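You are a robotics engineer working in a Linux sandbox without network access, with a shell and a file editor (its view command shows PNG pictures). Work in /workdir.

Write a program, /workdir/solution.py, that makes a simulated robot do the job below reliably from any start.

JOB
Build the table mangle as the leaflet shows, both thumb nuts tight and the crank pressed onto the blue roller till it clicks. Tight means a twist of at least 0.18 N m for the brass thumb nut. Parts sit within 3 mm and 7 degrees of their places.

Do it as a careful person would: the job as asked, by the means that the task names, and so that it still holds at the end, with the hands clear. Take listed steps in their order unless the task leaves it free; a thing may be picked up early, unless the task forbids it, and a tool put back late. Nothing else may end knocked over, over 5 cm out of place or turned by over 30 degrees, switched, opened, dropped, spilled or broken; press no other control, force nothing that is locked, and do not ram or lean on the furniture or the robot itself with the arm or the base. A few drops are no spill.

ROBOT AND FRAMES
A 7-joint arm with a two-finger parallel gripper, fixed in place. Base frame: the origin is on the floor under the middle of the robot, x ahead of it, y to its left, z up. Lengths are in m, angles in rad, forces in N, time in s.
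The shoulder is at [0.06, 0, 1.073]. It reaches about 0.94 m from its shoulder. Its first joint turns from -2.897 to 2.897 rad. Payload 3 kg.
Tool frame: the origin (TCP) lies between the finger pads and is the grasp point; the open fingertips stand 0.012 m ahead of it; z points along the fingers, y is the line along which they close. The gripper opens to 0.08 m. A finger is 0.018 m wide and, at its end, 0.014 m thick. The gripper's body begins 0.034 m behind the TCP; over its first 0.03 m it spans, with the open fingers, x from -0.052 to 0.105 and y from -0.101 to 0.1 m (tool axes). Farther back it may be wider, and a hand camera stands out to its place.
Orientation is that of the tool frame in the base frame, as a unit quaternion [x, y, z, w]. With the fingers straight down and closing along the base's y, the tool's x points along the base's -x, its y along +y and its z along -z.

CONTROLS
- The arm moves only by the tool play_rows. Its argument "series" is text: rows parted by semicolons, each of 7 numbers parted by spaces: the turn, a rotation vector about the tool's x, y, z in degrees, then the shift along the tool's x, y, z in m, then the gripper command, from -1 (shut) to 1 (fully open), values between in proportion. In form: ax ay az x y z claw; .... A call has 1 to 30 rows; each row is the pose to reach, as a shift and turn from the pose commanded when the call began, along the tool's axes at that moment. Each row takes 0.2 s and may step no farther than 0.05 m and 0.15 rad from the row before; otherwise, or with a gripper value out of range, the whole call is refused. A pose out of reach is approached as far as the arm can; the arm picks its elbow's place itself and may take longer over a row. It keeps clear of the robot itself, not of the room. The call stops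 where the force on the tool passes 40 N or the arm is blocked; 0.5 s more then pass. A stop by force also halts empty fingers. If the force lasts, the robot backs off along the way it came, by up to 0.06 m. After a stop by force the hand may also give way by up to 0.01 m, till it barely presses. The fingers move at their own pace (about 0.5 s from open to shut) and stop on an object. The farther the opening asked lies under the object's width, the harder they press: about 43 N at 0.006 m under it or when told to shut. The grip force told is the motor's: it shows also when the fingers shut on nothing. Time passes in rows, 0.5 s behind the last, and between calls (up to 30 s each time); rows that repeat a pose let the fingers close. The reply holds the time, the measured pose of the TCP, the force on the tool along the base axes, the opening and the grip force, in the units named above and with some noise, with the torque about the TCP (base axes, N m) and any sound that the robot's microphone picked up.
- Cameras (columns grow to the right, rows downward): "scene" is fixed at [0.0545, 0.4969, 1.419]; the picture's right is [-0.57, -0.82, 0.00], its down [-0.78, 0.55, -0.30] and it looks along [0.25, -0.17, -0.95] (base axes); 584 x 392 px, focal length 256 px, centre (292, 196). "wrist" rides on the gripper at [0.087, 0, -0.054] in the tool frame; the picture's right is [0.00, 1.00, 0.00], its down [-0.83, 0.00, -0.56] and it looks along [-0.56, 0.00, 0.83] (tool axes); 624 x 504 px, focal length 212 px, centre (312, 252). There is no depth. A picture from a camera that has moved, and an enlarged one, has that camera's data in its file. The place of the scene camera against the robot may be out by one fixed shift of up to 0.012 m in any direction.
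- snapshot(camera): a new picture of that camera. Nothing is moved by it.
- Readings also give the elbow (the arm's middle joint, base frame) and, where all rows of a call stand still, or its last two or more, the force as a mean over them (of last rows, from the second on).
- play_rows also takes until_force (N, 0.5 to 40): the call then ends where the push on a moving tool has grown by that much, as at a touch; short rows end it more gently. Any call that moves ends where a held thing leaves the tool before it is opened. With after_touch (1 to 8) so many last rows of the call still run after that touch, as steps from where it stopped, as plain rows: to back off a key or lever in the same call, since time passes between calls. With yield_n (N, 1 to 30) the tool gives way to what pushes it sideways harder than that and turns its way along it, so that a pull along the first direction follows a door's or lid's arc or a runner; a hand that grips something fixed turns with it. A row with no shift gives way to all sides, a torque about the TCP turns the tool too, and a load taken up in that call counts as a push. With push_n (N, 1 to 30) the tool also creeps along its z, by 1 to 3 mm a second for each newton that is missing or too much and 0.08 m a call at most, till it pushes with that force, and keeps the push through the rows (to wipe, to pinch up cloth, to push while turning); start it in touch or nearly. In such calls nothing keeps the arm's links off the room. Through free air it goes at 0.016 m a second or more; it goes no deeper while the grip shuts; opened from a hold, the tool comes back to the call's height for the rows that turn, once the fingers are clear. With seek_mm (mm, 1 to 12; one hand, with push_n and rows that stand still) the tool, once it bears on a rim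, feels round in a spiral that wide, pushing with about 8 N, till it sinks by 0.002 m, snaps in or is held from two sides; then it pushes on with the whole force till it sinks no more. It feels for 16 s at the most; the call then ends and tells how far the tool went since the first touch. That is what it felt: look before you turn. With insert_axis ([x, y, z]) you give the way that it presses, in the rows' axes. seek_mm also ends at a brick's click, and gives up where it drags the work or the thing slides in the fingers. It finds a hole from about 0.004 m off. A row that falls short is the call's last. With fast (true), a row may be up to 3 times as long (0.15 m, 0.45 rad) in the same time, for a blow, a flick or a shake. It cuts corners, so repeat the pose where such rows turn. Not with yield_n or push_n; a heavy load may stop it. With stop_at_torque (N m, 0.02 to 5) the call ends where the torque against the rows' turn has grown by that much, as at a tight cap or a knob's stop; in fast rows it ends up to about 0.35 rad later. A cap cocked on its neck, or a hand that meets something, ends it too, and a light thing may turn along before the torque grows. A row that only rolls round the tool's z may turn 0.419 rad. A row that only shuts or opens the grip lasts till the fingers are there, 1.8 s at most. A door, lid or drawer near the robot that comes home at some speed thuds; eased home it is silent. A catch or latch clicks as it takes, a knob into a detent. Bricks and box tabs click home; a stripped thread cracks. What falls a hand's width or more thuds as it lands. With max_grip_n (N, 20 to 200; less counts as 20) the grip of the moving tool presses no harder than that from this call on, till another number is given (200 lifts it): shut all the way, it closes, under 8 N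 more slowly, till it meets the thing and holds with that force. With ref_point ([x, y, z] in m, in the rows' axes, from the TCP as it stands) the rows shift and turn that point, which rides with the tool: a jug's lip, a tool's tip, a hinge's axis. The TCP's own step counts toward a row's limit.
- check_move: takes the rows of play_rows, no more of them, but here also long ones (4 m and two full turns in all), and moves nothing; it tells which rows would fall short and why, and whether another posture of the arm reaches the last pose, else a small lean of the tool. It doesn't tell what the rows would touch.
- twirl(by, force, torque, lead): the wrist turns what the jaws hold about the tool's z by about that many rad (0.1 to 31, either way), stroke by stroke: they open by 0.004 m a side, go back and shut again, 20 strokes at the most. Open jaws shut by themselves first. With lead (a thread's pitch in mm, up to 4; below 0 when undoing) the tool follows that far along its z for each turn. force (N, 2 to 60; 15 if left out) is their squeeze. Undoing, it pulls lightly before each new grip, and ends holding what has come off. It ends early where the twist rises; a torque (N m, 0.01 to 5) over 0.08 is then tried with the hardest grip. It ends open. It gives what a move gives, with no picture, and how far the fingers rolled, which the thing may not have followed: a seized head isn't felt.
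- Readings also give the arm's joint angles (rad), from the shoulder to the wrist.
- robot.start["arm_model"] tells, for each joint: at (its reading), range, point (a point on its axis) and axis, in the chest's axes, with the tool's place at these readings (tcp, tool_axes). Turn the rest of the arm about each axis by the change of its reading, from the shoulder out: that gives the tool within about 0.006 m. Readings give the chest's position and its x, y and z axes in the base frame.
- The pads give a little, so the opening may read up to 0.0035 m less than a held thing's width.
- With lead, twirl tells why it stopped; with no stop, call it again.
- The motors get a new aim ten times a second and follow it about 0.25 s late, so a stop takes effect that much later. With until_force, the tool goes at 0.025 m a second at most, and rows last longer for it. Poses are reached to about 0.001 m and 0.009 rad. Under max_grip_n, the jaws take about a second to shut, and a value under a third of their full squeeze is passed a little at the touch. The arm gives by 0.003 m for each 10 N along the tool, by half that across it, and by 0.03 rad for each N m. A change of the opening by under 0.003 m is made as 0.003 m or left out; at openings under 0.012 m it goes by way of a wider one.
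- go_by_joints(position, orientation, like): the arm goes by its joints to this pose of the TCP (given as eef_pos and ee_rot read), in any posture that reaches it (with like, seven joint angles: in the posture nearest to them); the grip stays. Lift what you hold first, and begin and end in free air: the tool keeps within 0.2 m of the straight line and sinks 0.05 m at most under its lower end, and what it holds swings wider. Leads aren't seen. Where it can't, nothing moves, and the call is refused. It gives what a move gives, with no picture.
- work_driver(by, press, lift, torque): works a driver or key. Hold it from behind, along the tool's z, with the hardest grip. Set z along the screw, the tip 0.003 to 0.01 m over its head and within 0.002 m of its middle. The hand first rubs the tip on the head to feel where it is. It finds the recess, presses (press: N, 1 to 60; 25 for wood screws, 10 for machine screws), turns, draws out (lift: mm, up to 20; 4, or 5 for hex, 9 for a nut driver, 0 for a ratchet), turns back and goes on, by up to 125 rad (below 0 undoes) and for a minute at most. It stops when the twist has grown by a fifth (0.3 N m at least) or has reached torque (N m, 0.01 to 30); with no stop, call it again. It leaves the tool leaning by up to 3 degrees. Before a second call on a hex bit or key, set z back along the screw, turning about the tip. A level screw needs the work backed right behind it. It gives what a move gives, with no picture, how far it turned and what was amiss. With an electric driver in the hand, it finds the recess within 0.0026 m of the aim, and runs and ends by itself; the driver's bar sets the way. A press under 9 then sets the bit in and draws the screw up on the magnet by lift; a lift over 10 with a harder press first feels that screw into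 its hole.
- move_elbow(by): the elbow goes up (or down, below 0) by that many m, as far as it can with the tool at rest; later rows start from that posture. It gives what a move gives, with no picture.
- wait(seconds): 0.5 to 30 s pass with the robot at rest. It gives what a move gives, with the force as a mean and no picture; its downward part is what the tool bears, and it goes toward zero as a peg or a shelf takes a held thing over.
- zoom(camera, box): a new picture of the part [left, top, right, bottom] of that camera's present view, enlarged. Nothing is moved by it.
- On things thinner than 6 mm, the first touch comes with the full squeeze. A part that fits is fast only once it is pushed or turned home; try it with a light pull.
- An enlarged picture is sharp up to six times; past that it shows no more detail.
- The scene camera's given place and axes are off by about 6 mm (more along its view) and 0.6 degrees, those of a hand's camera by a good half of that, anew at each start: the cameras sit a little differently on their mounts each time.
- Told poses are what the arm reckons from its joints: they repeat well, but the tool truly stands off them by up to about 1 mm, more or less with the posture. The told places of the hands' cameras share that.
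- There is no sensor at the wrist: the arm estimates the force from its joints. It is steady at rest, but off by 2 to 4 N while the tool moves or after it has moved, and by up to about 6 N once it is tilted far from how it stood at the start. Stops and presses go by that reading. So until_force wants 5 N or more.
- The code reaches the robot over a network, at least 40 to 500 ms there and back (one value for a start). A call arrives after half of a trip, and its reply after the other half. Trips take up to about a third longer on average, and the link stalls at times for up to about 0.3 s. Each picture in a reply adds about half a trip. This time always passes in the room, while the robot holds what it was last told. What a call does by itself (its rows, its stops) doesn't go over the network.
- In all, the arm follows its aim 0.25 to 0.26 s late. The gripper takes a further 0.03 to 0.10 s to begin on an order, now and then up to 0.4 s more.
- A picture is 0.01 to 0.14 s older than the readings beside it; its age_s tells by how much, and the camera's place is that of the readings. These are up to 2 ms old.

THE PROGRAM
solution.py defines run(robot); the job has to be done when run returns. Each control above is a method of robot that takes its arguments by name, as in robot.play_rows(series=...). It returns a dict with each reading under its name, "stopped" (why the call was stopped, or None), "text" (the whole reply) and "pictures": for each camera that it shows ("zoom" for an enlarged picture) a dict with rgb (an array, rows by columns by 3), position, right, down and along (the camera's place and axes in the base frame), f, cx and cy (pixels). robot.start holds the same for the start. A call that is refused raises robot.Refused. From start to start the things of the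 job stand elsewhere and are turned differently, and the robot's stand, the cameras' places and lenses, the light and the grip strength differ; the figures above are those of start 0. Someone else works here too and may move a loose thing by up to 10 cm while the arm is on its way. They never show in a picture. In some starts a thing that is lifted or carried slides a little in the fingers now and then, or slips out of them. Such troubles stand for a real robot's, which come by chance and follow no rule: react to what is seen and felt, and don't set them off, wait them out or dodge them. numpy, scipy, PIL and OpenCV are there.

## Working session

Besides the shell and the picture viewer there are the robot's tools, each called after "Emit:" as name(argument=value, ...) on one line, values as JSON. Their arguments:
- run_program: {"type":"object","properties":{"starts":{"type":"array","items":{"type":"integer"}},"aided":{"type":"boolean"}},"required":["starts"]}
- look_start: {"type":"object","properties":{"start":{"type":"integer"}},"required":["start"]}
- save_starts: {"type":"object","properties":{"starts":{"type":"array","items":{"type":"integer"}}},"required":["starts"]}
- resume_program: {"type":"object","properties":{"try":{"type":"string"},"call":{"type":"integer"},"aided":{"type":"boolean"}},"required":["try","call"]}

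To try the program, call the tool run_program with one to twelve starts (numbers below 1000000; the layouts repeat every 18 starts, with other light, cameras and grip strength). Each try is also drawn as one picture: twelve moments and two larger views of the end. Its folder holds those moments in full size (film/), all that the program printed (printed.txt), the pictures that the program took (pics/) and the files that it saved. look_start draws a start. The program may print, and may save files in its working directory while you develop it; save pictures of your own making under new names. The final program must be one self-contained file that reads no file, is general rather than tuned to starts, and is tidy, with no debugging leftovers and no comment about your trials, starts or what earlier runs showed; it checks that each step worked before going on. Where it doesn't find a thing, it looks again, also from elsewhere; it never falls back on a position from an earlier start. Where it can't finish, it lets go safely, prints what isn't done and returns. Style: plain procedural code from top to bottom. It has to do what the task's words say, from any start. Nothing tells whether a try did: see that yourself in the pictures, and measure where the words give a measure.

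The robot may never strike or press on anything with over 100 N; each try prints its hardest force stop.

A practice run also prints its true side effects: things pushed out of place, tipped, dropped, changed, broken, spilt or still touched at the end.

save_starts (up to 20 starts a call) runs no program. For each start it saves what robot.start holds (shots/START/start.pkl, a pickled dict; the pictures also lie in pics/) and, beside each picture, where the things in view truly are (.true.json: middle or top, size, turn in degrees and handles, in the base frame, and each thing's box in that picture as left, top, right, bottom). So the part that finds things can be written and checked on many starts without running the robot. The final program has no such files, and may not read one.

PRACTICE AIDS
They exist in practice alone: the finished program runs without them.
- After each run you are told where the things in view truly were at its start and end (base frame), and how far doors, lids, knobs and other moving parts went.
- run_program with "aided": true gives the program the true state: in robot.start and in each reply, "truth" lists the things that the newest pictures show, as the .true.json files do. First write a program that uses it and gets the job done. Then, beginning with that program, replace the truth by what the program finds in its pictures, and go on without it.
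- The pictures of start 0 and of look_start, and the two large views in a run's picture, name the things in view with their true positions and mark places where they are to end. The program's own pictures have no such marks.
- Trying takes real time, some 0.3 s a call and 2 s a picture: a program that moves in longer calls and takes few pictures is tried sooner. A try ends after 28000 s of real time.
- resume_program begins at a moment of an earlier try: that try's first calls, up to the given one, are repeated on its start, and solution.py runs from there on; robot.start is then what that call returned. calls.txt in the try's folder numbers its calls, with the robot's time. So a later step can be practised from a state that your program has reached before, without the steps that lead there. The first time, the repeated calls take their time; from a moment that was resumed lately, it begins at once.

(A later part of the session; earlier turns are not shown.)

```bash
cd /workdir && cat src/55_room.py src/60_look.py src/65_survey.py
```

```text
# ---------------------------------------------------------------- room for the hand, and ways through it

AMPLE = 30


def clearance(shape, T, other, place):
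    """Millimetres between two shapes (a little less near corners), up to AMPLE; below zero they overlap."""
    least = AMPLE
    to_other = inv(place) @ T
    for moved, fixed, between in (shape, other, to_other), (other, shape, inv(to_other)):
        low, high = fixed["span"] + [[-AMPLE * MM], [AMPLE * MM]]
        corners = apply(between, moved["box"])
        if (corners.min(0) > high).any() or (corners.max(0) < low).any():
            return AMPLE
        points = apply(between, moved["skin"])
        points = points[((points > low) & (points < high)).all(1)]
        if len(points):
            least = min(least, -depth_in(fixed, points).max() / MM)
    return least


def ground():
    """The board, the table, the walls at its ends and what stands behind the board."""
    return [(shape, state.board) for shape in (BOARD, TABLE, BASKETS, *WALLS)] + state.leaflet


def placed(parts):
    return [(SHAPES[part.name], part.T) for part in parts]


def standing(but=None):
    """The parts, the frame and the board's holders, as (shape, pose)."""
    return placed(part for part in state.built + state.loose if part is not but) + [
        (FRAME, state.frame), (HOLDERS, state.board)]


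def least_room(shape, T, things):
    return min([AMPLE] + [clearance(shape, T, *thing) for thing in things])


def hand_room(tool, opening, but=None):
    """The hand's least clearance from all but one part. The fingers may come close to the ground,
    and their own clearance counts double, as their place is well known."""
    return min(least_room(PALM, tool, ground() + standing(but)),
               2 * least_room(hand_shapes(round(opening))[1], tool, standing(but)))


def room_above(tool):
    """The palm's least clearance on its way down to a pose from high above."""
    return min(least_room(PALM, raised(tool, mm), ground() + standing()) for mm in range(25, 150, 25))


def free_room(tool):
    """The least clearance of the hand and of what it holds."""
    things = ground() + standing()
    moving = [(PALM, tool), (hand_shapes(round(max(state.width, state.opening)))[1], tool)]
    if state.held:
        moving.append((SHAPES[state.held.name], tool @ state.held.T))
    return min(least_room(shape, T, things) for shape, T in moving)


def in_reach(*tools):
    return reach_margins(tools)[1].min() > 0.08


def arm_follows(path):
    return follows(path, state.joints, min(0.04, joint_margin(state.joints) - 0.02))


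def raise_elbow():
    """The elbow drifts aside as the arm goes to and fro; this brings it up again."""
    upright, margin = elbow_up(state.tool)
    sunk = np.diff(arm_chain([state.joints, upright[0]])[2][:, 3, 2])[0]
    if sunk > 0.012 and margin[0] > 0.1 and abs(state.joints[4]) < 1.5:
        note(state.robot.move_elbow(by=float(sunk)))
        log('elbow %.3f' % sunk, state.joints, g6(state.tool, state.aim))  # dev


def glide(goal):
    """Goes straight to a pose, well above everything."""
    for path in crossings(state.aim, goal):
        if arm_follows(path):
            return follow(path)
    raise Trouble("the arm cannot get to a pose")


def keeps_clear(start, path, room):
    return all(free_room(T) >= room for A, B in zip([start] + path, path) for T in line(A, B, 20, 8))


def way_to(goal, then=()):
    """The lowest way to a pose that keeps clear of everything: up, across and down, or straight where it is near.
    It has to leave the arm in a posture in which it can then go on through some further poses."""
    onward = [T for A, B in zip([goal, *then], then) for T in line(A, B, 15)]
    at_start, at_goal, aloft = (min(18, min(map(free_room, poses)) - 1.5)
                                for poses in ([state.aim], [goal], [raised(state.aim, 300), raised(goal, 300)]))
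    mm, degrees = distance(state.aim, goal)
    straight = line(state.aim, goal, 15)
    if mm < 90 and degrees < 20 and arm_follows(straight + onward):
        if keeps_clear(state.aim, straight, min(at_start, at_goal)):
            return straight
    lowest = max(state.aim[2, 3], goal[2, 3])
    for z in lowest, *np.arange(lowest + 0.02, max(lowest + 0.07, state.board[2, 3] + 0.36), 0.02):
        start, end = at_height(state.aim, z), at_height(goal, z)
        up, down = line(state.aim, start, 30), line(end, goal, 25)
        for across in crossings(start, end):
            if arm_follows(up + across + down + onward):
                if not keeps_clear(start, across, aloft):
                    break
                free = keeps_clear(state.aim, up, min(at_start, 1.5)) and keeps_clear(end, down, min(at_goal, 4))
                return up + across + down if free else None
    return None


def easy_poses(near):
    """Upright poses of the tool, in the direction of a pose from the shoulder, at which the arm has much play."""
    out = pose(state.shoulder) @ turn(Z, heading(near[:3, 3] - state.shoulder))
    return [at_height(out @ shift(mm), state.board[2, 3] + height * MM) @ pointing_down(yaw)
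            for height, mm in ((130, 450), (220, 500), (290, 440)) for yaw in (180, 90, -90)]


def stepping_stones(goal):
    """The easy poses from which the arm gets to a pose."""
    stones = easy_poses(goal)
    for easy, joints in zip(stones, elbow_up(stones)[0]):
        end = at_height(goal, max(easy[2, 3], goal[2, 3]))
        room = min(18, least_room(PALM, end, ground()) - 1.5)
        if any(follows(across + line(end, goal, 25), joints, 0.1)
               and all(least_room(PALM, T, ground()) > room for T in across) for across in crossings(easy, end)):
            yield easy


def approachable(tool):
    """Whether the hand can come down to a pose; where it leans far, the arm may have no way into that posture."""
    return room_above(tool) > 6 and (tilt_of(-tool[:3, 2]) < 20 or next(stepping_stones(tool), None) is not None)


def swing_over(goal):
    """Goes by the joints to a pose over the goal, in the posture that suits it best; tells whether there was room."""
    least = min(25, free_room(state.aim) - 1.5)
    for height, roll in product((290, 230, 170, 110), (0, -2, 2)):
        over = at_height(goal, max(goal[2, 3], state.board[2, 3] + height * MM))
        (joints,), (margin,) = elbow_up(goal, roll)
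        joints, on_the_way = track(line(goal, over, 25), joints)
        swing = arm_chain(np.linspace(state.joints, joints, 30))[0]
        if min(margin, on_the_way) > 0.06 and all(free_room(T) > least for T in swing[1:]):
            reply = note(state.robot.go_by_joints(position=over[:3, 3].tolist(), like=joints.tolist(),
                                                  orientation=Rotation.from_matrix(over[:3, :3]).as_quat().tolist()))
            log('SWING', joints, state.joints, g6(state.tool, over))  # dev
            state.aim = state.tool
            check_hold(reply)
            return True
    return False


def way_out():
    """A short way out of a corner: to where the joints have more play and the hand more room and height."""
    upright = Rotation.align_vectors([-Z], [state.aim[:3, 2]])[0].as_rotvec()
    room, best, most = min(8, free_room(state.aim) - 1.5), [], -np.inf
    for x, y, z, share, yaw in product((-35, 0, 35), (-35, 0, 35), (0, 15, 40), (0, 0.4), (-0.45, 0, 0.45)):
        path = line(state.aim, nudge(state.aim, np.r_[x * MM, y * MM, z * MM, share * upright + yaw * Z]), 15)
        joints, least = track(path, state.joints)
        if path and least > min(0.03, joint_margin(state.joints) - 0.02):
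            gain = 100 * min(joint_margin(joints), 0.4) + min(free_room(path[-1]), 25) + z / 5
            if gain > most and keeps_clear(state.aim, path, room):
                best, most = path, gain
    log('WAY OUT', len(best), most)  # dev
    return best


def travel(goal, then=()):
    """Goes to a pose; where the arm cannot get there at once, by way of an easier one or by its joints."""
    tried = []
    for attempt in range(8):
        if free_room(state.aim) > 6:
            raise_elbow()
        if (way := way_to(goal, then)) is not None:
            return follow(way)
        tried.append(state.aim)
        log('DETOUR', state.joints, on_board(state.aim[:3, 3]), on_board(goal[:3, 3]), free_room(goal)); checkpoint()  # dev
        if attempt % 2 == 0 or not swing_over(goal):
            stones = chain(stepping_stones(goal), easy_poses(state.aim))
            ways = (way_to(easy) for easy in stones
                    if free_room(easy) > 18 and all(max(distance(easy, T)) > 5 for T in tried))
            follow(next((way for way in ways if way), None) or way_out())
    raise Trouble("no clear way was found")


def carry_to(goal, then):
    """Carries the held part low over the board till it is in front of its place, and lifts it only there."""
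    front = pose(state.frame[:3, 1] * (-130 * MM - apply(inv(state.frame), goal[:3, 3])[1])) @ goal
    low = at_height(front, state.aim[2, 3] + 10 * MM)
    if goal[2, 3] > low[2, 3] + 60 * MM and distance(low, state.aim)[0] > 80 and free_room(low) > 20:
        follow(way_to(low, [front, goal, *then]) or [])
    travel(goal, then)


def draw_back():
    """Leaves a tight place by the way that the hand came in."""
    if state.way_back is not None:
        (way, start), state.way_back = state.way_back, None
        move(pose(way * max(0, (start - state.aim)[:3, 3] @ way)) @ state.aim, step=10)


def back_out(mm):
    """Draws the open hand back along its fingers."""
    state.way_back = -state.aim[:3, 2], state.aim @ shift(z=-mm)
    draw_back()

# ---------------------------------------------------------------- looking

def pointing_down(yaw, tilt=0):
    """Fingers down, the camera's side toward the heading yaw; a tilt above zero lifts the camera's side."""
    return turn(Z, yaw) @ turn(X, 180) @ turn(Y, tilt)


def extent(name, T):
    return apply(T, SHAPES[name]["box"])


def some_points(part):
    skin = SHAPES[part.name]["skin"]
    return apply(part.T, skin[::1 + len(skin) // 40])


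def in_sight(points, tool, but=None):
    """The share of the points that nothing hides from the hand's camera."""
    return 1 - hidden(points, (tool @ CAMERA)[:3, 3], standing(but)[:-1]).mean()


def look_at(spot, radius, part=None, unlike=None):
    """Two pictures of a spot's surroundings, from two places a little apart that show most of the part there;
    none where the camera cannot get there. Unlike is a view from whose side they are not to be taken."""
    points = spot + box((-radius, radius), (-radius, radius), (-8, 12)) * MM
    targets = some_points(part) if part else spot + box((-8, 8), (-8, 8), (6,)) * MM
    options = []
    for height in np.array([0, 45, 110]) + max(140, 1.6 * radius):
        for slant in 22, 40:
            for yaw in range(0, 360, 30):
                eye = pose(spot) @ turn(Z, yaw) @ shift(height * np.tan(np.radians(slant)), 0, height)
                if unlike is None or unit(unlike.camera[:2, 3] - spot[:2]) @ eye[:2, 0] < 0.2:
                    pair = [eye @ shift(y=side * 0.28 * height) @ pointing_down(0) @ pose(-CAMERA[:3, 3]) for side in ENDS]
                    options.append(SimpleNamespace(cost=height + 3 * slant, pair=pair))
    joints, margins = elbow_up([option.pair for option in options])
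    for option, q, margin in zip(options, joints[::2], margins.reshape(-1, 2).min(1)):
        option.cost += 25 * abs(q[6] - state.joints[6]) + 400 * max(0, 0.22 - margin) if margin > 0.08 else np.inf
    best, least = None, np.inf
    for option in sorted(options, key=lambda option: option.cost):
        if option.cost >= least:
            break
        cost = option.cost + 300 * sum(1 - in_sight(targets, tool, part) for tool in option.pair)
        if cost < least and all(free_room(tool) > 22 and room_above(tool) > 10 for tool in option.pair):
            best, least = option, cost
    views = []
    for tool in sorted(best.pair if best else [], key=lambda tool: distance(tool, state.aim)[0]):
        travel(tool)
        views.append(photo(points, 0))
    return views


def find_frame():
    """Looks down on the bench till the frame shows, then measures it and the camera's mount from three sides."""
    bench = bench_heading(state.robot.start["pictures"])
    for aside, out in (0, 440), (18, 390), (-18, 390), (0, 480), (40, 310), (-40, 310):
        above = pose(state.shoulder) @ turn(Z, bench + aside) @ shift(out, 0, 50) @ pointing_down(180, out / 20 - 12)
        glide(above)
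        view = photo(apply(above, box((-900, 900), (-900, 900), (100,)) * MM))
        guesses = [T for _, T in search(ROUGH_FRAME, frame_guesses(view), view, 4, 50, 6)]
        if not guesses:
            continue
        rough, share, _ = best_fit(FRAME, guesses, [view], trust(30, (0.3, 0.3, 8)), (14, 12, 10, 8, 6, 6))
        log('overview', bench, aside, share)  # dev
        if share > 0.6 and measure_frame(pose(rough[:3, 3]) @ turn(Z, heading(rough[:, 0]))):
            state.board, view.camera = state.frame, view.told @ state.mount
            return find_leaflet(view)
    raise Trouble("the mangle's frame was not found")


def measure_frame(rough):
    facing = heading(state.shoulder - rough[:3, 3])
    front = heading(-rough[:, 1])
    front += 180 * (np.cos(np.radians(front - facing)) < 0)
    frame_views, pad_views = [], []
    for side in 0, -70, 70:
        tool = pose(rough[:3, 3]) @ turn(Z, front) @ shift(15, 1.6 * side, 290) @ pointing_down(side)
        if not in_reach(tool):
            return False
        glide(tool)
        frame_views.append(photo(apply(rough, FRAME["corners"]), 8 if side else 22))
        if side:
            set_opening(70 if side < 0 else 30)
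            pad_views.append(photo(apply(state.tool, hand_shapes(round(state.width))[0]["corners"]), 8))
            state.opening = FULL_OPENING
        else:
            guesses = [raised(rough, z) @ shift(y=-9) @ turn(Z, half + yaw) @ shift(y=9)
                       for z in range(-36, 37, 9) for half in (0, 180) for yaw in range(-6, 7, 2)]
            guesses = [T for _, T in search(ROUGH_FRAME, guesses, frame_views[0], 2, 30, 4)]
            rough, share, _ = best_fit(FRAME, guesses, frame_views, trust(20, (1, 1, 5)), (6, 4, 3, 2, 1.5))
            if share < 0.6:
                return False
    state.frame = rough
    return calibrate(frame_views, pad_views) > 0.5


def find_leaflet(view):
    """Measures where the leaflet stands, for the hand to keep clear of it; looks again from elsewhere if need be."""
    guesses = [state.board @ shift(x, y, -BOARD_HEIGHT) @ turn(Z, yaw)
               for x in range(-140, 221, 40) for y in range(70, 211, 20) for yaw in range(-24, 25, 3)]
    for aside in 0, -130, 130, 0:
        found = [T for _, T in search(LEAFLET, guesses, view, 4, 16, 40)] or guesses[:1]
        T, share, _ = best_fit(LEAFLET, found, [view], trust((30, 30, 0.3), (0.1, 0.1, 8)), (14, 12, 10, 8, 6, 6),
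                               [(FRAME, state.frame)])
        log('leaflet %.2f' % share, g6(T, state.frame), on_board(T[:3, 3]))  # dev
        if share > 0.7:
            state.leaflet = [(LEAFLET_STAND, T)]
            return
        glide(state.board @ shift(aside, -120, 330) @ pointing_down(-90, 10))
        view = photo(apply(state.board, box((-400, 450), (0, 300), (0, 260)) * MM))
    raise Trouble("the leaflet, which the hand has to keep clear of, was not found")


def survey_views(aside):
    """Three overlapping pictures of the whole board from above; the camera stands aside by so many millimetres."""
    views = []
    for x in sorted((-270, 30, 320), reverse=bool(on_board(state.tool[:3, 3])[0] > 30)):
        tools = [state.board @ shift(x * inward + aside, y, 360) @ pointing_down(-90, tilt) @ pose(-CAMERA[:3, 3])
                 for inward, y, tilt in ((1, -160, 20), (1, -170, 10), (0.85, -190, 0), (0.7, -220, 0))]
        travel(next((tool for tool in tools if in_reach(tool)), tools[-1]))
        views.append(photo(apply(state.board, box((x - 225, x + 225), (-335, 110), (0,)) * MM), 0))
        views[-1].odd = standing_out(views[-1])
    return views

# ---------------------------------------------------------------- keeping track of the loose parts

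def radius_of(name):
    return np.linalg.norm(np.diff(SHAPES[name]["span"], axis=0)) / 2 / MM


def centre_of(part):
    return apply(part.T, middle_of(part.name))


def lean_of(name, T):
    """Degrees by which a part leans out of the way that it usually lies."""
    if name.endswith("roller"):
        return abs(tilt_of(T[:3, 0]) - 90)
    lean = tilt_of(T[:3, 2])
    return min(lean, 180 - lean) if name in ("spring", "crank") else lean


def lies_flat(part):
    lean = lean_of(part.name, part.T)
    return lean < 10 or part.name == "spring" and lean > 88


def right_way_up(name, T):
    """A spring is the same from both ends."""
    return T @ shift(z=24) @ turn(X, 180) if name == "spring" and T[2, 2] < 0 else T


def missing():
    """The names of the parts whose whereabouts are not known."""
    names = [step.name for step in STEPS]
    for part in state.built + state.loose + [state.held] * bool(state.held):
        names.remove(part.name)
    return names


def at_heights(name, T, view, heights):
    """Poses that look alike in a view: the part higher or lower on its line of sight."""
    ray = apply(T, middle_of(name)) - view.camera[:3, 3]
    return [pose(ray / ray[2] * mm * MM) @ T for mm in heights]


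def has_room(name, T, but):
    """Whether a part could lie there: not in another part and not sunk in the ground."""
    return least_room(SHAPES[name], T, ground()[:2] + standing(but)[:-1]) > -3.5


def plausible(part, views, but):
    """Whether a match shows in the views and could lie there. Where it was expected it may well sit on a pin."""
    expected = but and max(distance(part.T, but.T)) < 5
    shows = max(in_sight(some_points(part), view.tool, but) for view in views) > 0.5
    return shows and (expected or has_room(part.name, part.T, but))


def usual_guesses(name, spot, window, view):
    """Poses of a part that lies as it is wont to; a small one is tried a step lower and higher too."""
    heights = (0, -BOARD_HEIGHT, BOARD_HEIGHT) if name in SMALL else (0,)
    return [T for _, guess in guess_near(name, usual_turns(name), spot, window, view, 4)
            for T in at_heights(name, guess, view, heights)]


def odd_guesses(name, spot, window, views, but):
    """Poses of a part that has tumbled, or leans on something."""
    guesses = []
    for view, lift in product(views, (-BASE_HEIGHT, 0, BASE_HEIGHT) if name in LARGE else (0,)):
        hits = [T for _, T in guess_near(name, all_turns(name), spot, window, view, 80, lift)]
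        if name not in (*LARGE, "spring"):
            fits = [fit(SHAPES[name], T, [view], trust((6, 6, 3), 8), (3, 2.5, 2, 1.5, 1)) for T in hits]
            hits = [T for T, _, _ in sorted(fits, key=lambda result: -result[1])]
        free = ([T for T in at_heights(name, hit, view, (0, -4, 4, -8, 8)) if has_room(name, T, but)] for hit in hits)
        guesses += chain(*islice(filter(None, free), 5))
    return guesses


def best_match(names, spot, views, but=None):
    """Which of the named parts lies near a spot, and how, with the share of it that the views bear out."""
    best, most = None, 0.5
    for odd, name in product((False, True), names):
        window = 16 if but or name in SMALL else 40
        if not odd:
            guesses = usual_guesses(name, spot, window, views[0]) + ([but.T] if but else [])
        elif most < (0.78 if name in SMALL else 0.62) or not lies_flat(best):
            guesses = odd_guesses(name, spot, window, views, but)
        else:
            continue
        T, edges, colour = refine(name, guesses, views, standing(but))
        if T is not None: log('   %s %s e%.2f c%.2f lean %.0f' % (name, odd, edges, colour, lean_of(name, T)), plausible(Part(name, T), views, but))  # dev
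        lead = ODD_LEAD * (2 if name == "spring" else 1) if odd and best and lies_flat(best) else 0
        if edges * colour > most + lead and plausible(Part(name, T), views, but):
            best, most = Part(name, right_way_up(name, T)), edges * colour
    seen_log(best, most, spot, views)  # dev
    return best, most


def locate(part):
    """Measures how a loose part lies, from a second side if need be. Tells whether it is there, or else forgets it."""
    views = [None]
    for _ in range(2):
        if not (views := look_at(centre_of(part), radius_of(part.name) + 10, part, views[0])):
            break
        match, score = best_match([part.name], centre_of(part), views, part)
        if score > 0.58:
            part.T = match.T
            return True
    state.loose.remove(part)
    return False


def frame_in(views, reaches, belief=trust((6, 6, 0.7), (0.1, 0.1, 3))):
    """The frame's pose as the views show it, and the share of its edges that they bear out."""
    return fit(FRAME, state.frame, views, belief, reaches, placed(state.built + state.loose))[:2]


def follow_frame():
    """The frame stands loose on the board. Looks at the whole of it; if it has slid, so has all that is in it."""
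    tools = [state.frame @ turn(Z, yaw) @ shift(15, 0, 290) @ pointing_down(0) for yaw in (-90, -150, -30, 90)]
    tool = next((tool for tool in tools if in_reach(tool)), tools[0])
    belief, screens = trust((20, 20, 0.5), (0.05, 0.05, 8)), placed(state.built + state.loose)
    if state.held:
        screens.append((SHAPES[state.held.name], tool @ state.held.T))
        eye = (tool @ CAMERA)[:3, 3]
        if len(seen_edges(FRAME, state.frame, eye, screens[-1:])) < 0.6 * len(seen_edges(FRAME, state.frame, eye)):
            return
    travel(tool)
    for margin in 12, 120:
        view = photo(apply(state.frame, FRAME["corners"]), margin)
        guesses = [state.frame @ turn(Z, yaw) for yaw in range(-margin // 4, margin // 4 + 1, 3)]
        guesses = [state.frame] + [T for _, T in search(ROUGH_FRAME, guesses, view, 2, margin, 3)]
        T, share, _ = best_fit(FRAME, guesses, [view], belief, (6, 4, 3, 2, 1.5, 1), screens)
        log('whole frame %.2f' % share, g6(inv(state.frame) @ T, np.eye(4))); show(view, FRAME, T)  # dev
        if share > 0.5:
            break
    else:
        raise Trouble("the mangle's frame does not show where it stood")
    slid = at_height(pose(T[:3, 3]) @ turn(Z, heading(T[:, 0])), state.frame[2, 3]) @ inv(state.frame)
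    ends = apply(state.frame, box((-UPRIGHT_X, UPRIGHT_X), (0,), (0,)) * MM)
    if np.abs(apply(slid, ends) - ends).max() > 1.5 * MM:
        log('FRAME MOVED %.2f' % share, g6(inv(state.board) @ slid @ state.frame, np.eye(4)))  # dev
        state.frame = slid @ state.frame
        for part in state.built:
            part.T = slid @ part.T


def still_there(part, views):
    views = sorted(views, key=lambda view: np.linalg.norm(project(view, centre_of(part)) - WRIST_SIZE / 2))[:1]
    T, edges, colour = refine(part.name, [part.T], views, standing(part))
    log('   still', part.name, '%.2f %.2f' % (edges, colour), '%.1f' % distance(T, part.T)[0])  # dev
    return edges * min(colour / 0.75, 1) > 0.4 and distance(T, part.T)[0] < 7


def look_into(spot, wanted):
    """Goes close to a spot, to see whether one of the wanted parts lies there."""
    names = [name for name in dict.fromkeys(wanted) if spot.tints[name] > (0.15 if name == "black bearing" else 0.24)]
    large = [name for name in names if name in LARGE and spot.length > 60]
    small = [name for name in names if name not in LARGE]
    log('spot', on_board(spot.place).round(), 'len %.0f area %.0f' % (spot.length, spot.area), large, small)  # dev
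    for names, radius in (large, 135), (small, 70 if "crank" in small else 36):
        views = names and look_at(spot.place, radius)
        match, score = best_match(names, spot.place, views) if views else (None, 0)
        if match:
            return match, score
    return None, 0


def look_under(shelf, wanted):
    """Looks in from the side under the feed shelf, which can hide a small part."""
    names = [name for name in dict.fromkeys(wanted) if name in SMALL]
    views = names and look_at(apply(shelf.T, 8 * MM * Z), 55)
    places = apply(shelf.T, box((-36, -12, 12, 36), (-12, 12), (8,)) * MM) if views else ()
    return max([(None, 0)] + [best_match(names, place, views) for place in places], key=lambda match: match[1])


def survey():
    """Looks over the whole board for the missing parts, each time from a little elsewhere,
    and goes close to whatever lies there unexplained."""
    state.opening = FULL_OPENING
    views = survey_views((0, -70, 70)[state.surveys % 3])
    state.surveys += 1
    state.grey = np.median([board_colour(view) for view in views], axis=0)
    keep_views(views, 'wide')  # dev
    frame, share = frame_in(views[1:2], (9, 7, 5, 4, 3, 3))
    log('frame in survey %.2f' % share, g6(frame, state.frame))  # dev
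    if share < 0.4 or distance(frame, state.frame)[0] > 4:
        follow_frame()
    state.loose = [part for part in state.loose if still_there(part, views)]
    for part in large_parts(views, [name for name in missing() if name in LARGE], placed(state.built + state.loose)):
        state.loose.append(part)
        if state.surveys > 1:
            locate(part)
    log('survey, large done; missing', missing())  # dev
    tried, doubtful = [], []
    while missing() and len(tried) < 24:
        spot = next((spot for spot in stray_spots(views, placed(state.built + state.loose))
                     if all(np.linalg.norm(spot.place - place) > 10 * MM for place in tried)), None)
        if spot is None:
            break
        tried.append(spot.place)
        match, score = look_into(spot, missing())
        if match:
            (state.loose if score > 0.68 else doubtful).append(match)
    for shelf in [part for part in state.loose if part.name == "feed shelf"]:
        match, score = look_under(shelf, missing())
        if match:
            doubtful.insert(0 if score > 0.68 else len(doubtful), match)
    for match in doubtful:
        if match.name in missing() and least_room(SHAPES[match.name], match.T, placed(state.loose)) > -3:
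            state.loose.append(match)
    state.unfound = missing()
    log('survey done; missing', missing())  # dev
```

```bash
cd /workdir && grep -l "put down feed shelf" runs/*/log.txt | wc -l; for f in runs/0[3-5]*/log.txt; do if grep -q "put down feed shelf" $f; then echo "== $f"; grep -n -E "grip feed shelf|put down feed shelf|SITS feed shelf|TROUBLE.*shelf|match feed shelf" $f | cut -c1-170; fi; done | head -150
```

```text
20
== runs/030_start13/log.txt
290:[494] match feed shelf 0.89 [-337. -221.   27.] lean 0 truth feed shelf T0 [-0.2 -0.1 -0.4]
291:[494] grip feed shelf [65. -0. 29.] [-0.91  0.42  0.  ] tilt 62 30
314:[514] put down feed shelf [ -25.74 -256.65   28.35] tilt 62 lean 0 tested 1
317:[524] match feed shelf 0.89 [  40. -240.   27.] lean 0 truth feed shelf T0 [ 0.3 -0.1 -0.5]
318:[524] grip feed shelf [65. -0. 29.] [-0.91  0.42  0.  ] tilt 62 30
339:[543] put down feed shelf [ -25.65 -256.57   28.31] tilt 62 lean 0 tested 1
342:[553] match feed shelf 0.90 [  40. -240.   27.] lean 0 truth feed shelf T0 [ 0.  -0.4 -0.6]
343:[553] grip feed shelf [65. -0. 29.] [-0.91  0.42  0.  ] tilt 62 30
364:[572] put down feed shelf [ -25.7  -257.21   28.56] tilt 62 lean 0 tested 1
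367:[582] match feed shelf 0.84 [  40. -241.   27.] lean 0 truth feed shelf T0 [-0.9 -0.6 -0.2]
368:[582] grip feed shelf [65. -0. 29.] [-0.91  0.42  0.  ] tilt 62 30
390:[602] put down feed shelf [ -25.86 -257.21   28.12] tilt 62 lean 0 tested 1
== runs/030_start7/log.txt
337:[545] match feed shelf 0.87 [-230. -180.   27.] lean 0 truth feed shelf T0 [ 0.  -0.  -0.6]
338:[545] grip feed shelf [-65.   0.  29.] [-0.91 -0.42  0.  ] tilt 62 30
359:[565] put down feed shelf [  77.33 -236.71   28.9 ] tilt 62 lean 0 tested 1
362:[574] match feed shelf 0.89 [  11. -240.   27.] lean 0 truth feed shelf T0 [ 0.6 -0.6 -0.8]
363:[574] grip feed shelf [65. -0. 29.] [-0.91  0.42  0.  ] tilt 62 30
371:[580] match feed shelf 0.90 [  11. -240.   27.] lean 0 truth feed shelf T0 [ 0.3 -0.5 -0.3]
372:[580] grip feed shelf [65. -0. 29.] [-0.91  0.42  0.  ] tilt 62 30
380:[586] match feed shelf 0.90 [  11. -240.   27.] lean 0 truth feed shelf T0 [ 0.4 -0.7 -0.4]
381:[586] grip feed shelf [65. -0. 29.] [-0.91  0.42  0.  ] tilt 62 30
389:[592] match feed shelf 0.87 [  11. -240.   27.] lean 0 truth feed shelf T0 [ 0.1 -0.5 -0.3]
390:[592] grip feed shelf [65. -0. 29.] [-0.91  0.42  0.  ] tilt 62 30
399:[599] match feed shelf 0.90 [  11. -240.   27.] lean 0 truth feed shelf T0 [ 0.4 -0.8 -0.5]
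400:[599] grip feed shelf [65. -0. 29.] [-0.91  0.42  0.  ] tilt 62 30
408:[605] match feed shelf 0.87 [  11. -240.   27.] lean 0 truth feed shelf T0 [ 0.4 -0.7 -0.8]
409:[605] grip feed shelf [65. -0. 29.] [-0.91  0.42  0.  ] tilt 62 30
== runs/033_start58/log.txt
505:[756] match feed shelf 0.80 [ -93. -258.   27.] lean 0 truth feed shelf T0 [ 0.6  0.  -2.1]
506:[756] grip feed shelf [65.  0. 29.] [0.91 0.42 0.  ] tilt 62 30
512:[763] TROUBLE the hand has no room to put the feed shelf in as it holds it
514:[763] put down feed shelf [-114.99 -228.5    29.66] tilt 62 lean 1
517:[771] match feed shelf 0.82 [ -51. -210.   27.] lean 0 truth feed shelf T0 [ 1.   0.  -1.9]
518:[771] grip feed shelf [65. -0. 29.] [-0.91  0.42  0.  ] tilt 62 30
534:[803] SITS feed shelf 0.87 [-0.5 -1.1 -1.6] 1.0 truth [ 0.3 -0.1  0. ] T0 frame [-0.8 -1.7  0.4]
554:[876] SITS feed shelf 0.87 [ 0.2 -1.1 -0.6] 1.2 truth [ 0.8 -0.1  0. ] T0 frame [-0.3 -0.1 -0.4]
== runs/037_start102/log.txt
390:[607] match feed shelf 0.59 [-204. -149.   31.] lean 176 truth feed shelf T179 [-0.4 -1.5  1.1]
395:[611] match feed shelf 0.88 [-205. -148.   31.] lean 178 truth feed shelf T179 [ 0.2 -0.1  0.9]
396:[611] grip feed shelf [ 0  0 53] [0. 1. 0.] tilt -16 57.8
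402:[618] put down feed shelf [ -35.25 -235.92   85.16] tilt 64 lean 101
438:[657] TROUBLE no feed shelf was found
459:[675] TROUBLE no feed shelf was found
487:[701] TROUBLE no feed shelf was found
== runs/037_start92/log.txt
104:[125] match feed shelf 0.95 [-260. -223.   27.] lean 0 truth feed shelf T0 [-0.2  0.5 -0.4]
105:[125] grip feed shelf [ 0  0 53] [0. 1. 0.] tilt 0 57.8
111:[132] put down feed shelf [ -50.16 -240.     52.87] tilt 0 lean 0
376:[585] match feed shelf 0.93 [ -50. -240.   27.] lean 0 truth feed shelf T0 [-0.1  1.1 -0.5]
377:[585] grip feed shelf [65. -0. 29.] [-0.91  0.42  0.  ] tilt 62 30
390:[614] SITS feed shelf 0.97 [-0.  -0.5 -0.7] 0.3 truth [ 0.  -0.   0.1] T0 frame [-1.1 -0.1  0.1]
403:[667] SITS feed shelf 0.96 [-0.2 -0.5 -0.7] 0.2 truth [ 0.  -0.   0.1] T0 frame [-0.8 -0.2 -0.1]
== runs/037_start96/log.txt
363:[560] match feed shelf 0.86 [-346. -210.   28.] lean 0 truth feed shelf T0 [ 0.2 -0.6 -0.5]
364:[560] grip feed shelf [ 0  0 53] [0. 1. 0.] tilt 0 57.8
370:[567] put down feed shelf [ -50.32 -210.17   53.38] tilt 0 lean 0
374:[577] match feed shelf 0.79 [ -51. -210.   27.] lean 0 truth feed shelf T0 [-0.4 -0.  -0.7]
375:[577] grip feed shelf [65. -0. 29.] [-0.91  0.42  0.  ] tilt 62 30
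388:[605] SITS feed shelf 0.86 [ 0.1 -1.2 -1. ] 1.0 truth [ 0.7 -0.1  0.1] T0 frame [-0.1 -0.2  0.4]
401:[657] SITS feed shelf 0.96 [ 0.2 -0.7 -0.6] 0.2 truth [ 0.7 -0.1  0.1] T0 frame [-0.3  0.2 -0. ]
== runs/038_start98/log.txt
3:[632] SITS feed shelf 0.32 [ 0.5  1.2 -2.1] 0.8 truth [ 11.4 -15.  -17.9] T58 frame [ 0.2 -0.4  0. ]
4:[636] SITS feed shelf 0.42 [-0.7  0.8 -2.2] 0.9 truth [ 11.4 -15.  -17.9] T58 frame [ 0.8 -0.   0. ]
17:[654] match feed shelf 0.85 [ 11. -68.  23.] lean 57 truth feed shelf T58 [-0.9 -0.5  0.3]
19:[654] TROUBLE the feed shelf does not sit as it should
23:[658] match feed shelf 0.81 [ 11. -69.  22.] lean 60 truth feed shelf T58 [-1.1 -1.  -0.7]
24:[658] grip feed shelf [-65   0  25] [1. 0. 0.] tilt -25 30
38:[674] match feed shelf 0.85 [ 11. -69.  22.] lean 59 truth feed shelf T58 [-1.  -1.  -0.6]
39:[674] grip feed shelf [65  0 25] [1. 0. 0.] tilt -25 30
46:[682] match feed shelf 0.86 [ 11. -69.  22.] lean 59 truth feed shelf T58 [-1.1 -1.2 -0.8]
47:[682] grip feed shelf [65  0 14] [1. 0. 0.] tilt -15 30
61:[698] match feed shelf 0.87 [ 11. -68.  21.] lean 59 truth feed shelf T58 [-0.9 -1.  -0.8]
62:[698] grip feed shelf [-65   0  14] [1. 0. 0.] tilt -15 30
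68:[705] put down feed shelf [  75.68 -203.8    18.85] tilt 0 lean 74
75:[714] match feed shelf 0.79 [  10. -210.   16.] lean 74 truth feed shelf T74 [-0.4 -1.  -0.7]
76:[714] grip feed shelf [65. -0. 29.] [-0.98  0.21  0.  ] tilt -12 30
90:[744] SITS feed shelf 0.97 [-0.1 -0.5 -0.7] 0.4 truth [-0.6 -0.1  0.1] T0 frame [0.2 0.  0. ]
104:[797] SITS feed shelf 0.85 [-0.2 -1.1 -1.2] 1.1 truth [-0.6 -0.1  0.1] T0 frame [0.2 0.  0.5]
== runs/040_start102/log.txt
13:[607] match feed shelf 0.90 [-205. -148.   30.] lean 179 truth feed shelf T179 [ 0.1 -0.3  0.7]
18:[611] match feed shelf 0.90 [-205. -148.   30.] lean 178 truth feed shelf T179 [ 0.2 -0.1  0.7]
19:[611] grip feed shelf [-65   0  25] [1. 0. 0.] tilt -38 30
25:[619] put down feed shelf [ -53.22 -195.91   20.68] tilt 56 lean 86
30:[629] match feed shelf 0.80 [   9. -214.   15.] lean 75 truth feed shelf T74 [-0.7 -0.6 -0.8]
31:[629] grip feed shelf [65. -0. 27.] [-0.98  0.21  0.  ] tilt -12 30
44:[658] SITS feed shelf 0.97 [-0.1 -0.4 -1. ] 0.3 truth [-0.   0.6  0. ] T0 frame [-0.4  0.1 -0. ]
57:[710] SITS feed shelf 0.87 [-0.2 -0.9 -1.4] 0.9 truth [-0.   0.6  0. ] T0 frame [-0.4  0.1 -0.1]
== runs/042_start126/log.txt
89:[102] match feed shelf 0.81 [-260. -223.   28.] lean 0 truth feed shelf T0 [ 0.5 -0.3 -0.3]
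107:[132] match feed shelf 0.93 [-259. -223.   28.] lean 0 truth feed shelf T0 [ 1.3 -0.7 -0.9]
167:[237] match feed shelf 0.78 [-260. -223.   28.] lean 0 truth feed shelf T0 [ 0.6 -0.2 -0.4]
186:[271] match feed shelf 0.93 [-259. -223.   28.] lean 0 truth feed shelf T0 [ 0.8 -0.8 -0.8]
204:[301] match feed shelf 0.94 [-259. -223.   28.] lean 0 truth feed shelf T0 [ 1.1 -0.9 -0.8]
232:[356] match feed shelf 0.87 [-259. -223.   28.] lean 0 truth feed shelf T0 [ 1.2 -1.  -0.9]
258:[410] match feed shelf 0.82 [-260. -223.   28.] lean 0 truth feed shelf T0 [ 0.7 -0.2 -0.7]
278:[447] match feed shelf 0.79 [-260. -223.   28.] lean 0 truth feed shelf T0 [ 0.7 -0.3 -0.8]
303:[496] match feed shelf 0.93 [-260. -223.   28.] lean 0 truth feed shelf T0 [ 0.6 -0.9 -0.7]
326:[522] match feed shelf 0.95 [-259. -223.   28.] lean 0 truth feed shelf T0 [ 0.9 -1.  -0.7]
339:[542] match feed shelf 0.82 [-260. -223.   28.] lean 0 truth feed shelf T0 [ 0.6 -0.3 -0.3]
404:[656] match feed shelf 0.84 [-260. -223.   28.] lean 0 truth feed shelf T0 [ 0.7 -0.2 -0.6]
405:[656] grip feed shelf [65. -0. 29.] [-0.91  0.42  0.  ] tilt 62 30
413:[665] TROUBLE the feed shelf has slipped out of the fingers
419:[676] match feed shelf 0.86 [-225. -141.   32.] lean 178 truth feed shelf T178 [ 0.1 -0.6  0.5]
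424:[680] match feed shelf 0.86 [-225. -141.   32.] lean 178 truth feed shelf T178 [ 0.  -0.7  1. ]
425:[680] grip feed shelf [65  0 25] [1. 0. 0.] tilt -38 30
431:[687] put down feed shelf [ -53.82 -196.1    20.84] tilt 56 lean 86
436:[697] match feed shelf 0.75 [   9. -214.   16.] lean 76 truth feed shelf T74 [-0.2 -0.9 -0.6]
437:[697] grip feed shelf [65. -0. 27.] [-0.98  0.21  0.  ] tilt -13 30
450:[726] SITS feed shelf 0.95 [-0.  -0.6 -0.5] 0.3 truth [-0.6 -0.1  0.1] T0 frame [ 0.2  0.2 -0.1]
463:[778] SITS feed shelf 0.96 [ 0.1 -0.6 -0.6] 0.5 truth [-0.6 -0.1  0.1] T0 frame [0.1 0.1 0.3]
== runs/042_start128/log.txt
66:[66] match feed shelf 0.86 [-259. -222.   27.] lean 0 truth feed shelf T0 [ 0.5 -0.8 -0.7]
121:[128] match feed shelf 0.96 [-260. -222.   27.] lean 0 truth feed shelf T0 [ 0.4 -0.7 -1. ]
161:[167] match feed shelf 0.96 [-260. -222.   27.] lean 0 truth feed shelf T0 [ 0.5 -0.2 -0.7]
177:[192] match feed shelf 0.96 [-260. -222.   27.] lean 0 truth feed shelf T0 [ 0.7  0.  -0.9]
179:[196] match feed shelf 0.95 [-260. -221.   27.] lean 0 truth feed shelf T0 [ 0.8  0.  -0.8]
180:[196] grip feed shelf [ 0  0 53] [0. 1. 0.] tilt 0 57.8
186:[203] put down feed shelf [ -19.88 -150.07   53.88] tilt 0 lean 0
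192:[216] match feed shelf 0.85 [ -20. -149.   28.] lean 0 truth feed shelf T0 [-0.1 -0.3 -0.5]
219:[239] match feed shelf 0.96 [ -19. -149.   27.] lean 0 truth feed shelf T0 [ 0.3 -0.9 -0.8]
251:[264] match feed shelf 0.87 [ -20. -150.   27.] lean 0 truth feed shelf T0 [-0.2 -0.5 -1.1]
316:[314] match feed shelf 0.91 [ -20. -149.   27.] lean 0 truth feed shelf T0 [ 0.1 -0.6 -0.6]
349:[337] match feed shelf 0.95 [ -20. -149.   27.] lean 0 truth feed shelf T0 [ 0.3 -0.6 -0.8]
379:[360] match feed shelf 0.96 [ -20. -149.   27.] lean 0 truth feed shelf T0 [ 0.5 -0.7 -1. ]
== runs/042_start132/log.txt
77:[94] match feed shelf 0.80 [-346. -210.   27.] lean 0 truth feed shelf T0 [ 0.1 -0.3 -1.4]
96:[124] match feed shelf 0.82 [-346. -210.   27.] lean 0 truth feed shelf T0 [-0.2 -0.6 -1.1]
154:[241] match feed shelf 0.81 [-346. -210.   27.] lean 0 truth feed shelf T0 [ 0.1 -0.3 -1.3]
173:[274] match feed shelf 0.94 [-346. -210.   27.] lean 0 truth feed shelf T0 [ 0.1 -0.1 -1.2]
191:[304] match feed shelf 0.95 [-346. -210.   27.] lean 0 truth feed shelf T0 [-0.4 -0.5 -1.3]
217:[357] match feed shelf 0.83 [-346. -210.   27.] lean 0 truth feed shelf T0 [-0.4 -0.4 -1.4]
236:[389] match feed shelf 0.90 [-346. -210.   27.] lean 0 truth feed shelf T0 [-0.2 -0.3 -1.2]
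258:[427] match feed shelf 0.84 [-346. -210.   27.] lean 0 truth feed shelf T0 [ 0.  -0.4 -1.1]
282:[473] match feed shelf 0.94 [-346. -210.   26.] lean 0 truth feed shelf T0 [ 0.1  0.1 -1.5]
295:[493] match feed shelf 0.80 [-346. -210.   27.] lean 0 truth feed shelf T0 [-0.  -0.4 -1.1]
354:[588] match feed shelf 0.80 [-346. -210.   27.] lean 0 truth feed shelf T0 [ 0.1 -0.2 -1.3]
355:[588] grip feed shelf [65. -0. 27.] [-0.98  0.21  0.  ] tilt 62 30
368:[599] TROUBLE the hand has no room to put the feed shelf in as it holds it
372:[602] TROUBLE the hand has no room to put the feed shelf in as it holds it
374:[602] put down feed shelf [  50.41 -224.84   27.57] tilt 42 lean 1
384:[614] match feed shelf 0.79 [ -14. -262.   11.] lean 83 truth feed shelf T84 [-0.3  0.7 -0.3]
385:[614] grip feed shelf [65. -0. 26.] [-1.  0.  0.] tilt -21 24
400:[644] SITS feed shelf 0.89 [-0.2 -0.9 -1.5] 0.9 truth [-0.7 -0.1  0. ] T0 frame [-0.6 -0.1  0.4]
415:[697] SITS feed shelf 0.97 [-0.1 -0.4 -0.7] 0.2 truth [-0.7 -0.1  0. ] T0 frame [-0.5  0.1 -0.5]
== runs/048_start128/log.txt
28:[173] match feed shelf 0.88 [-260. -222.   27.] lean 0 truth feed shelf T0 [ 0.7  0.1 -0.7]
43:[195] match feed shelf 0.90 [-260. -223.   28.] lean 2 truth feed shelf T0 [-0.2 -0.2 -0.5]
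84:[273] match feed shelf 0.93 [-260. -223.   27.] lean 2 truth feed shelf T0 [-0.4 -0.3 -0.6]
```

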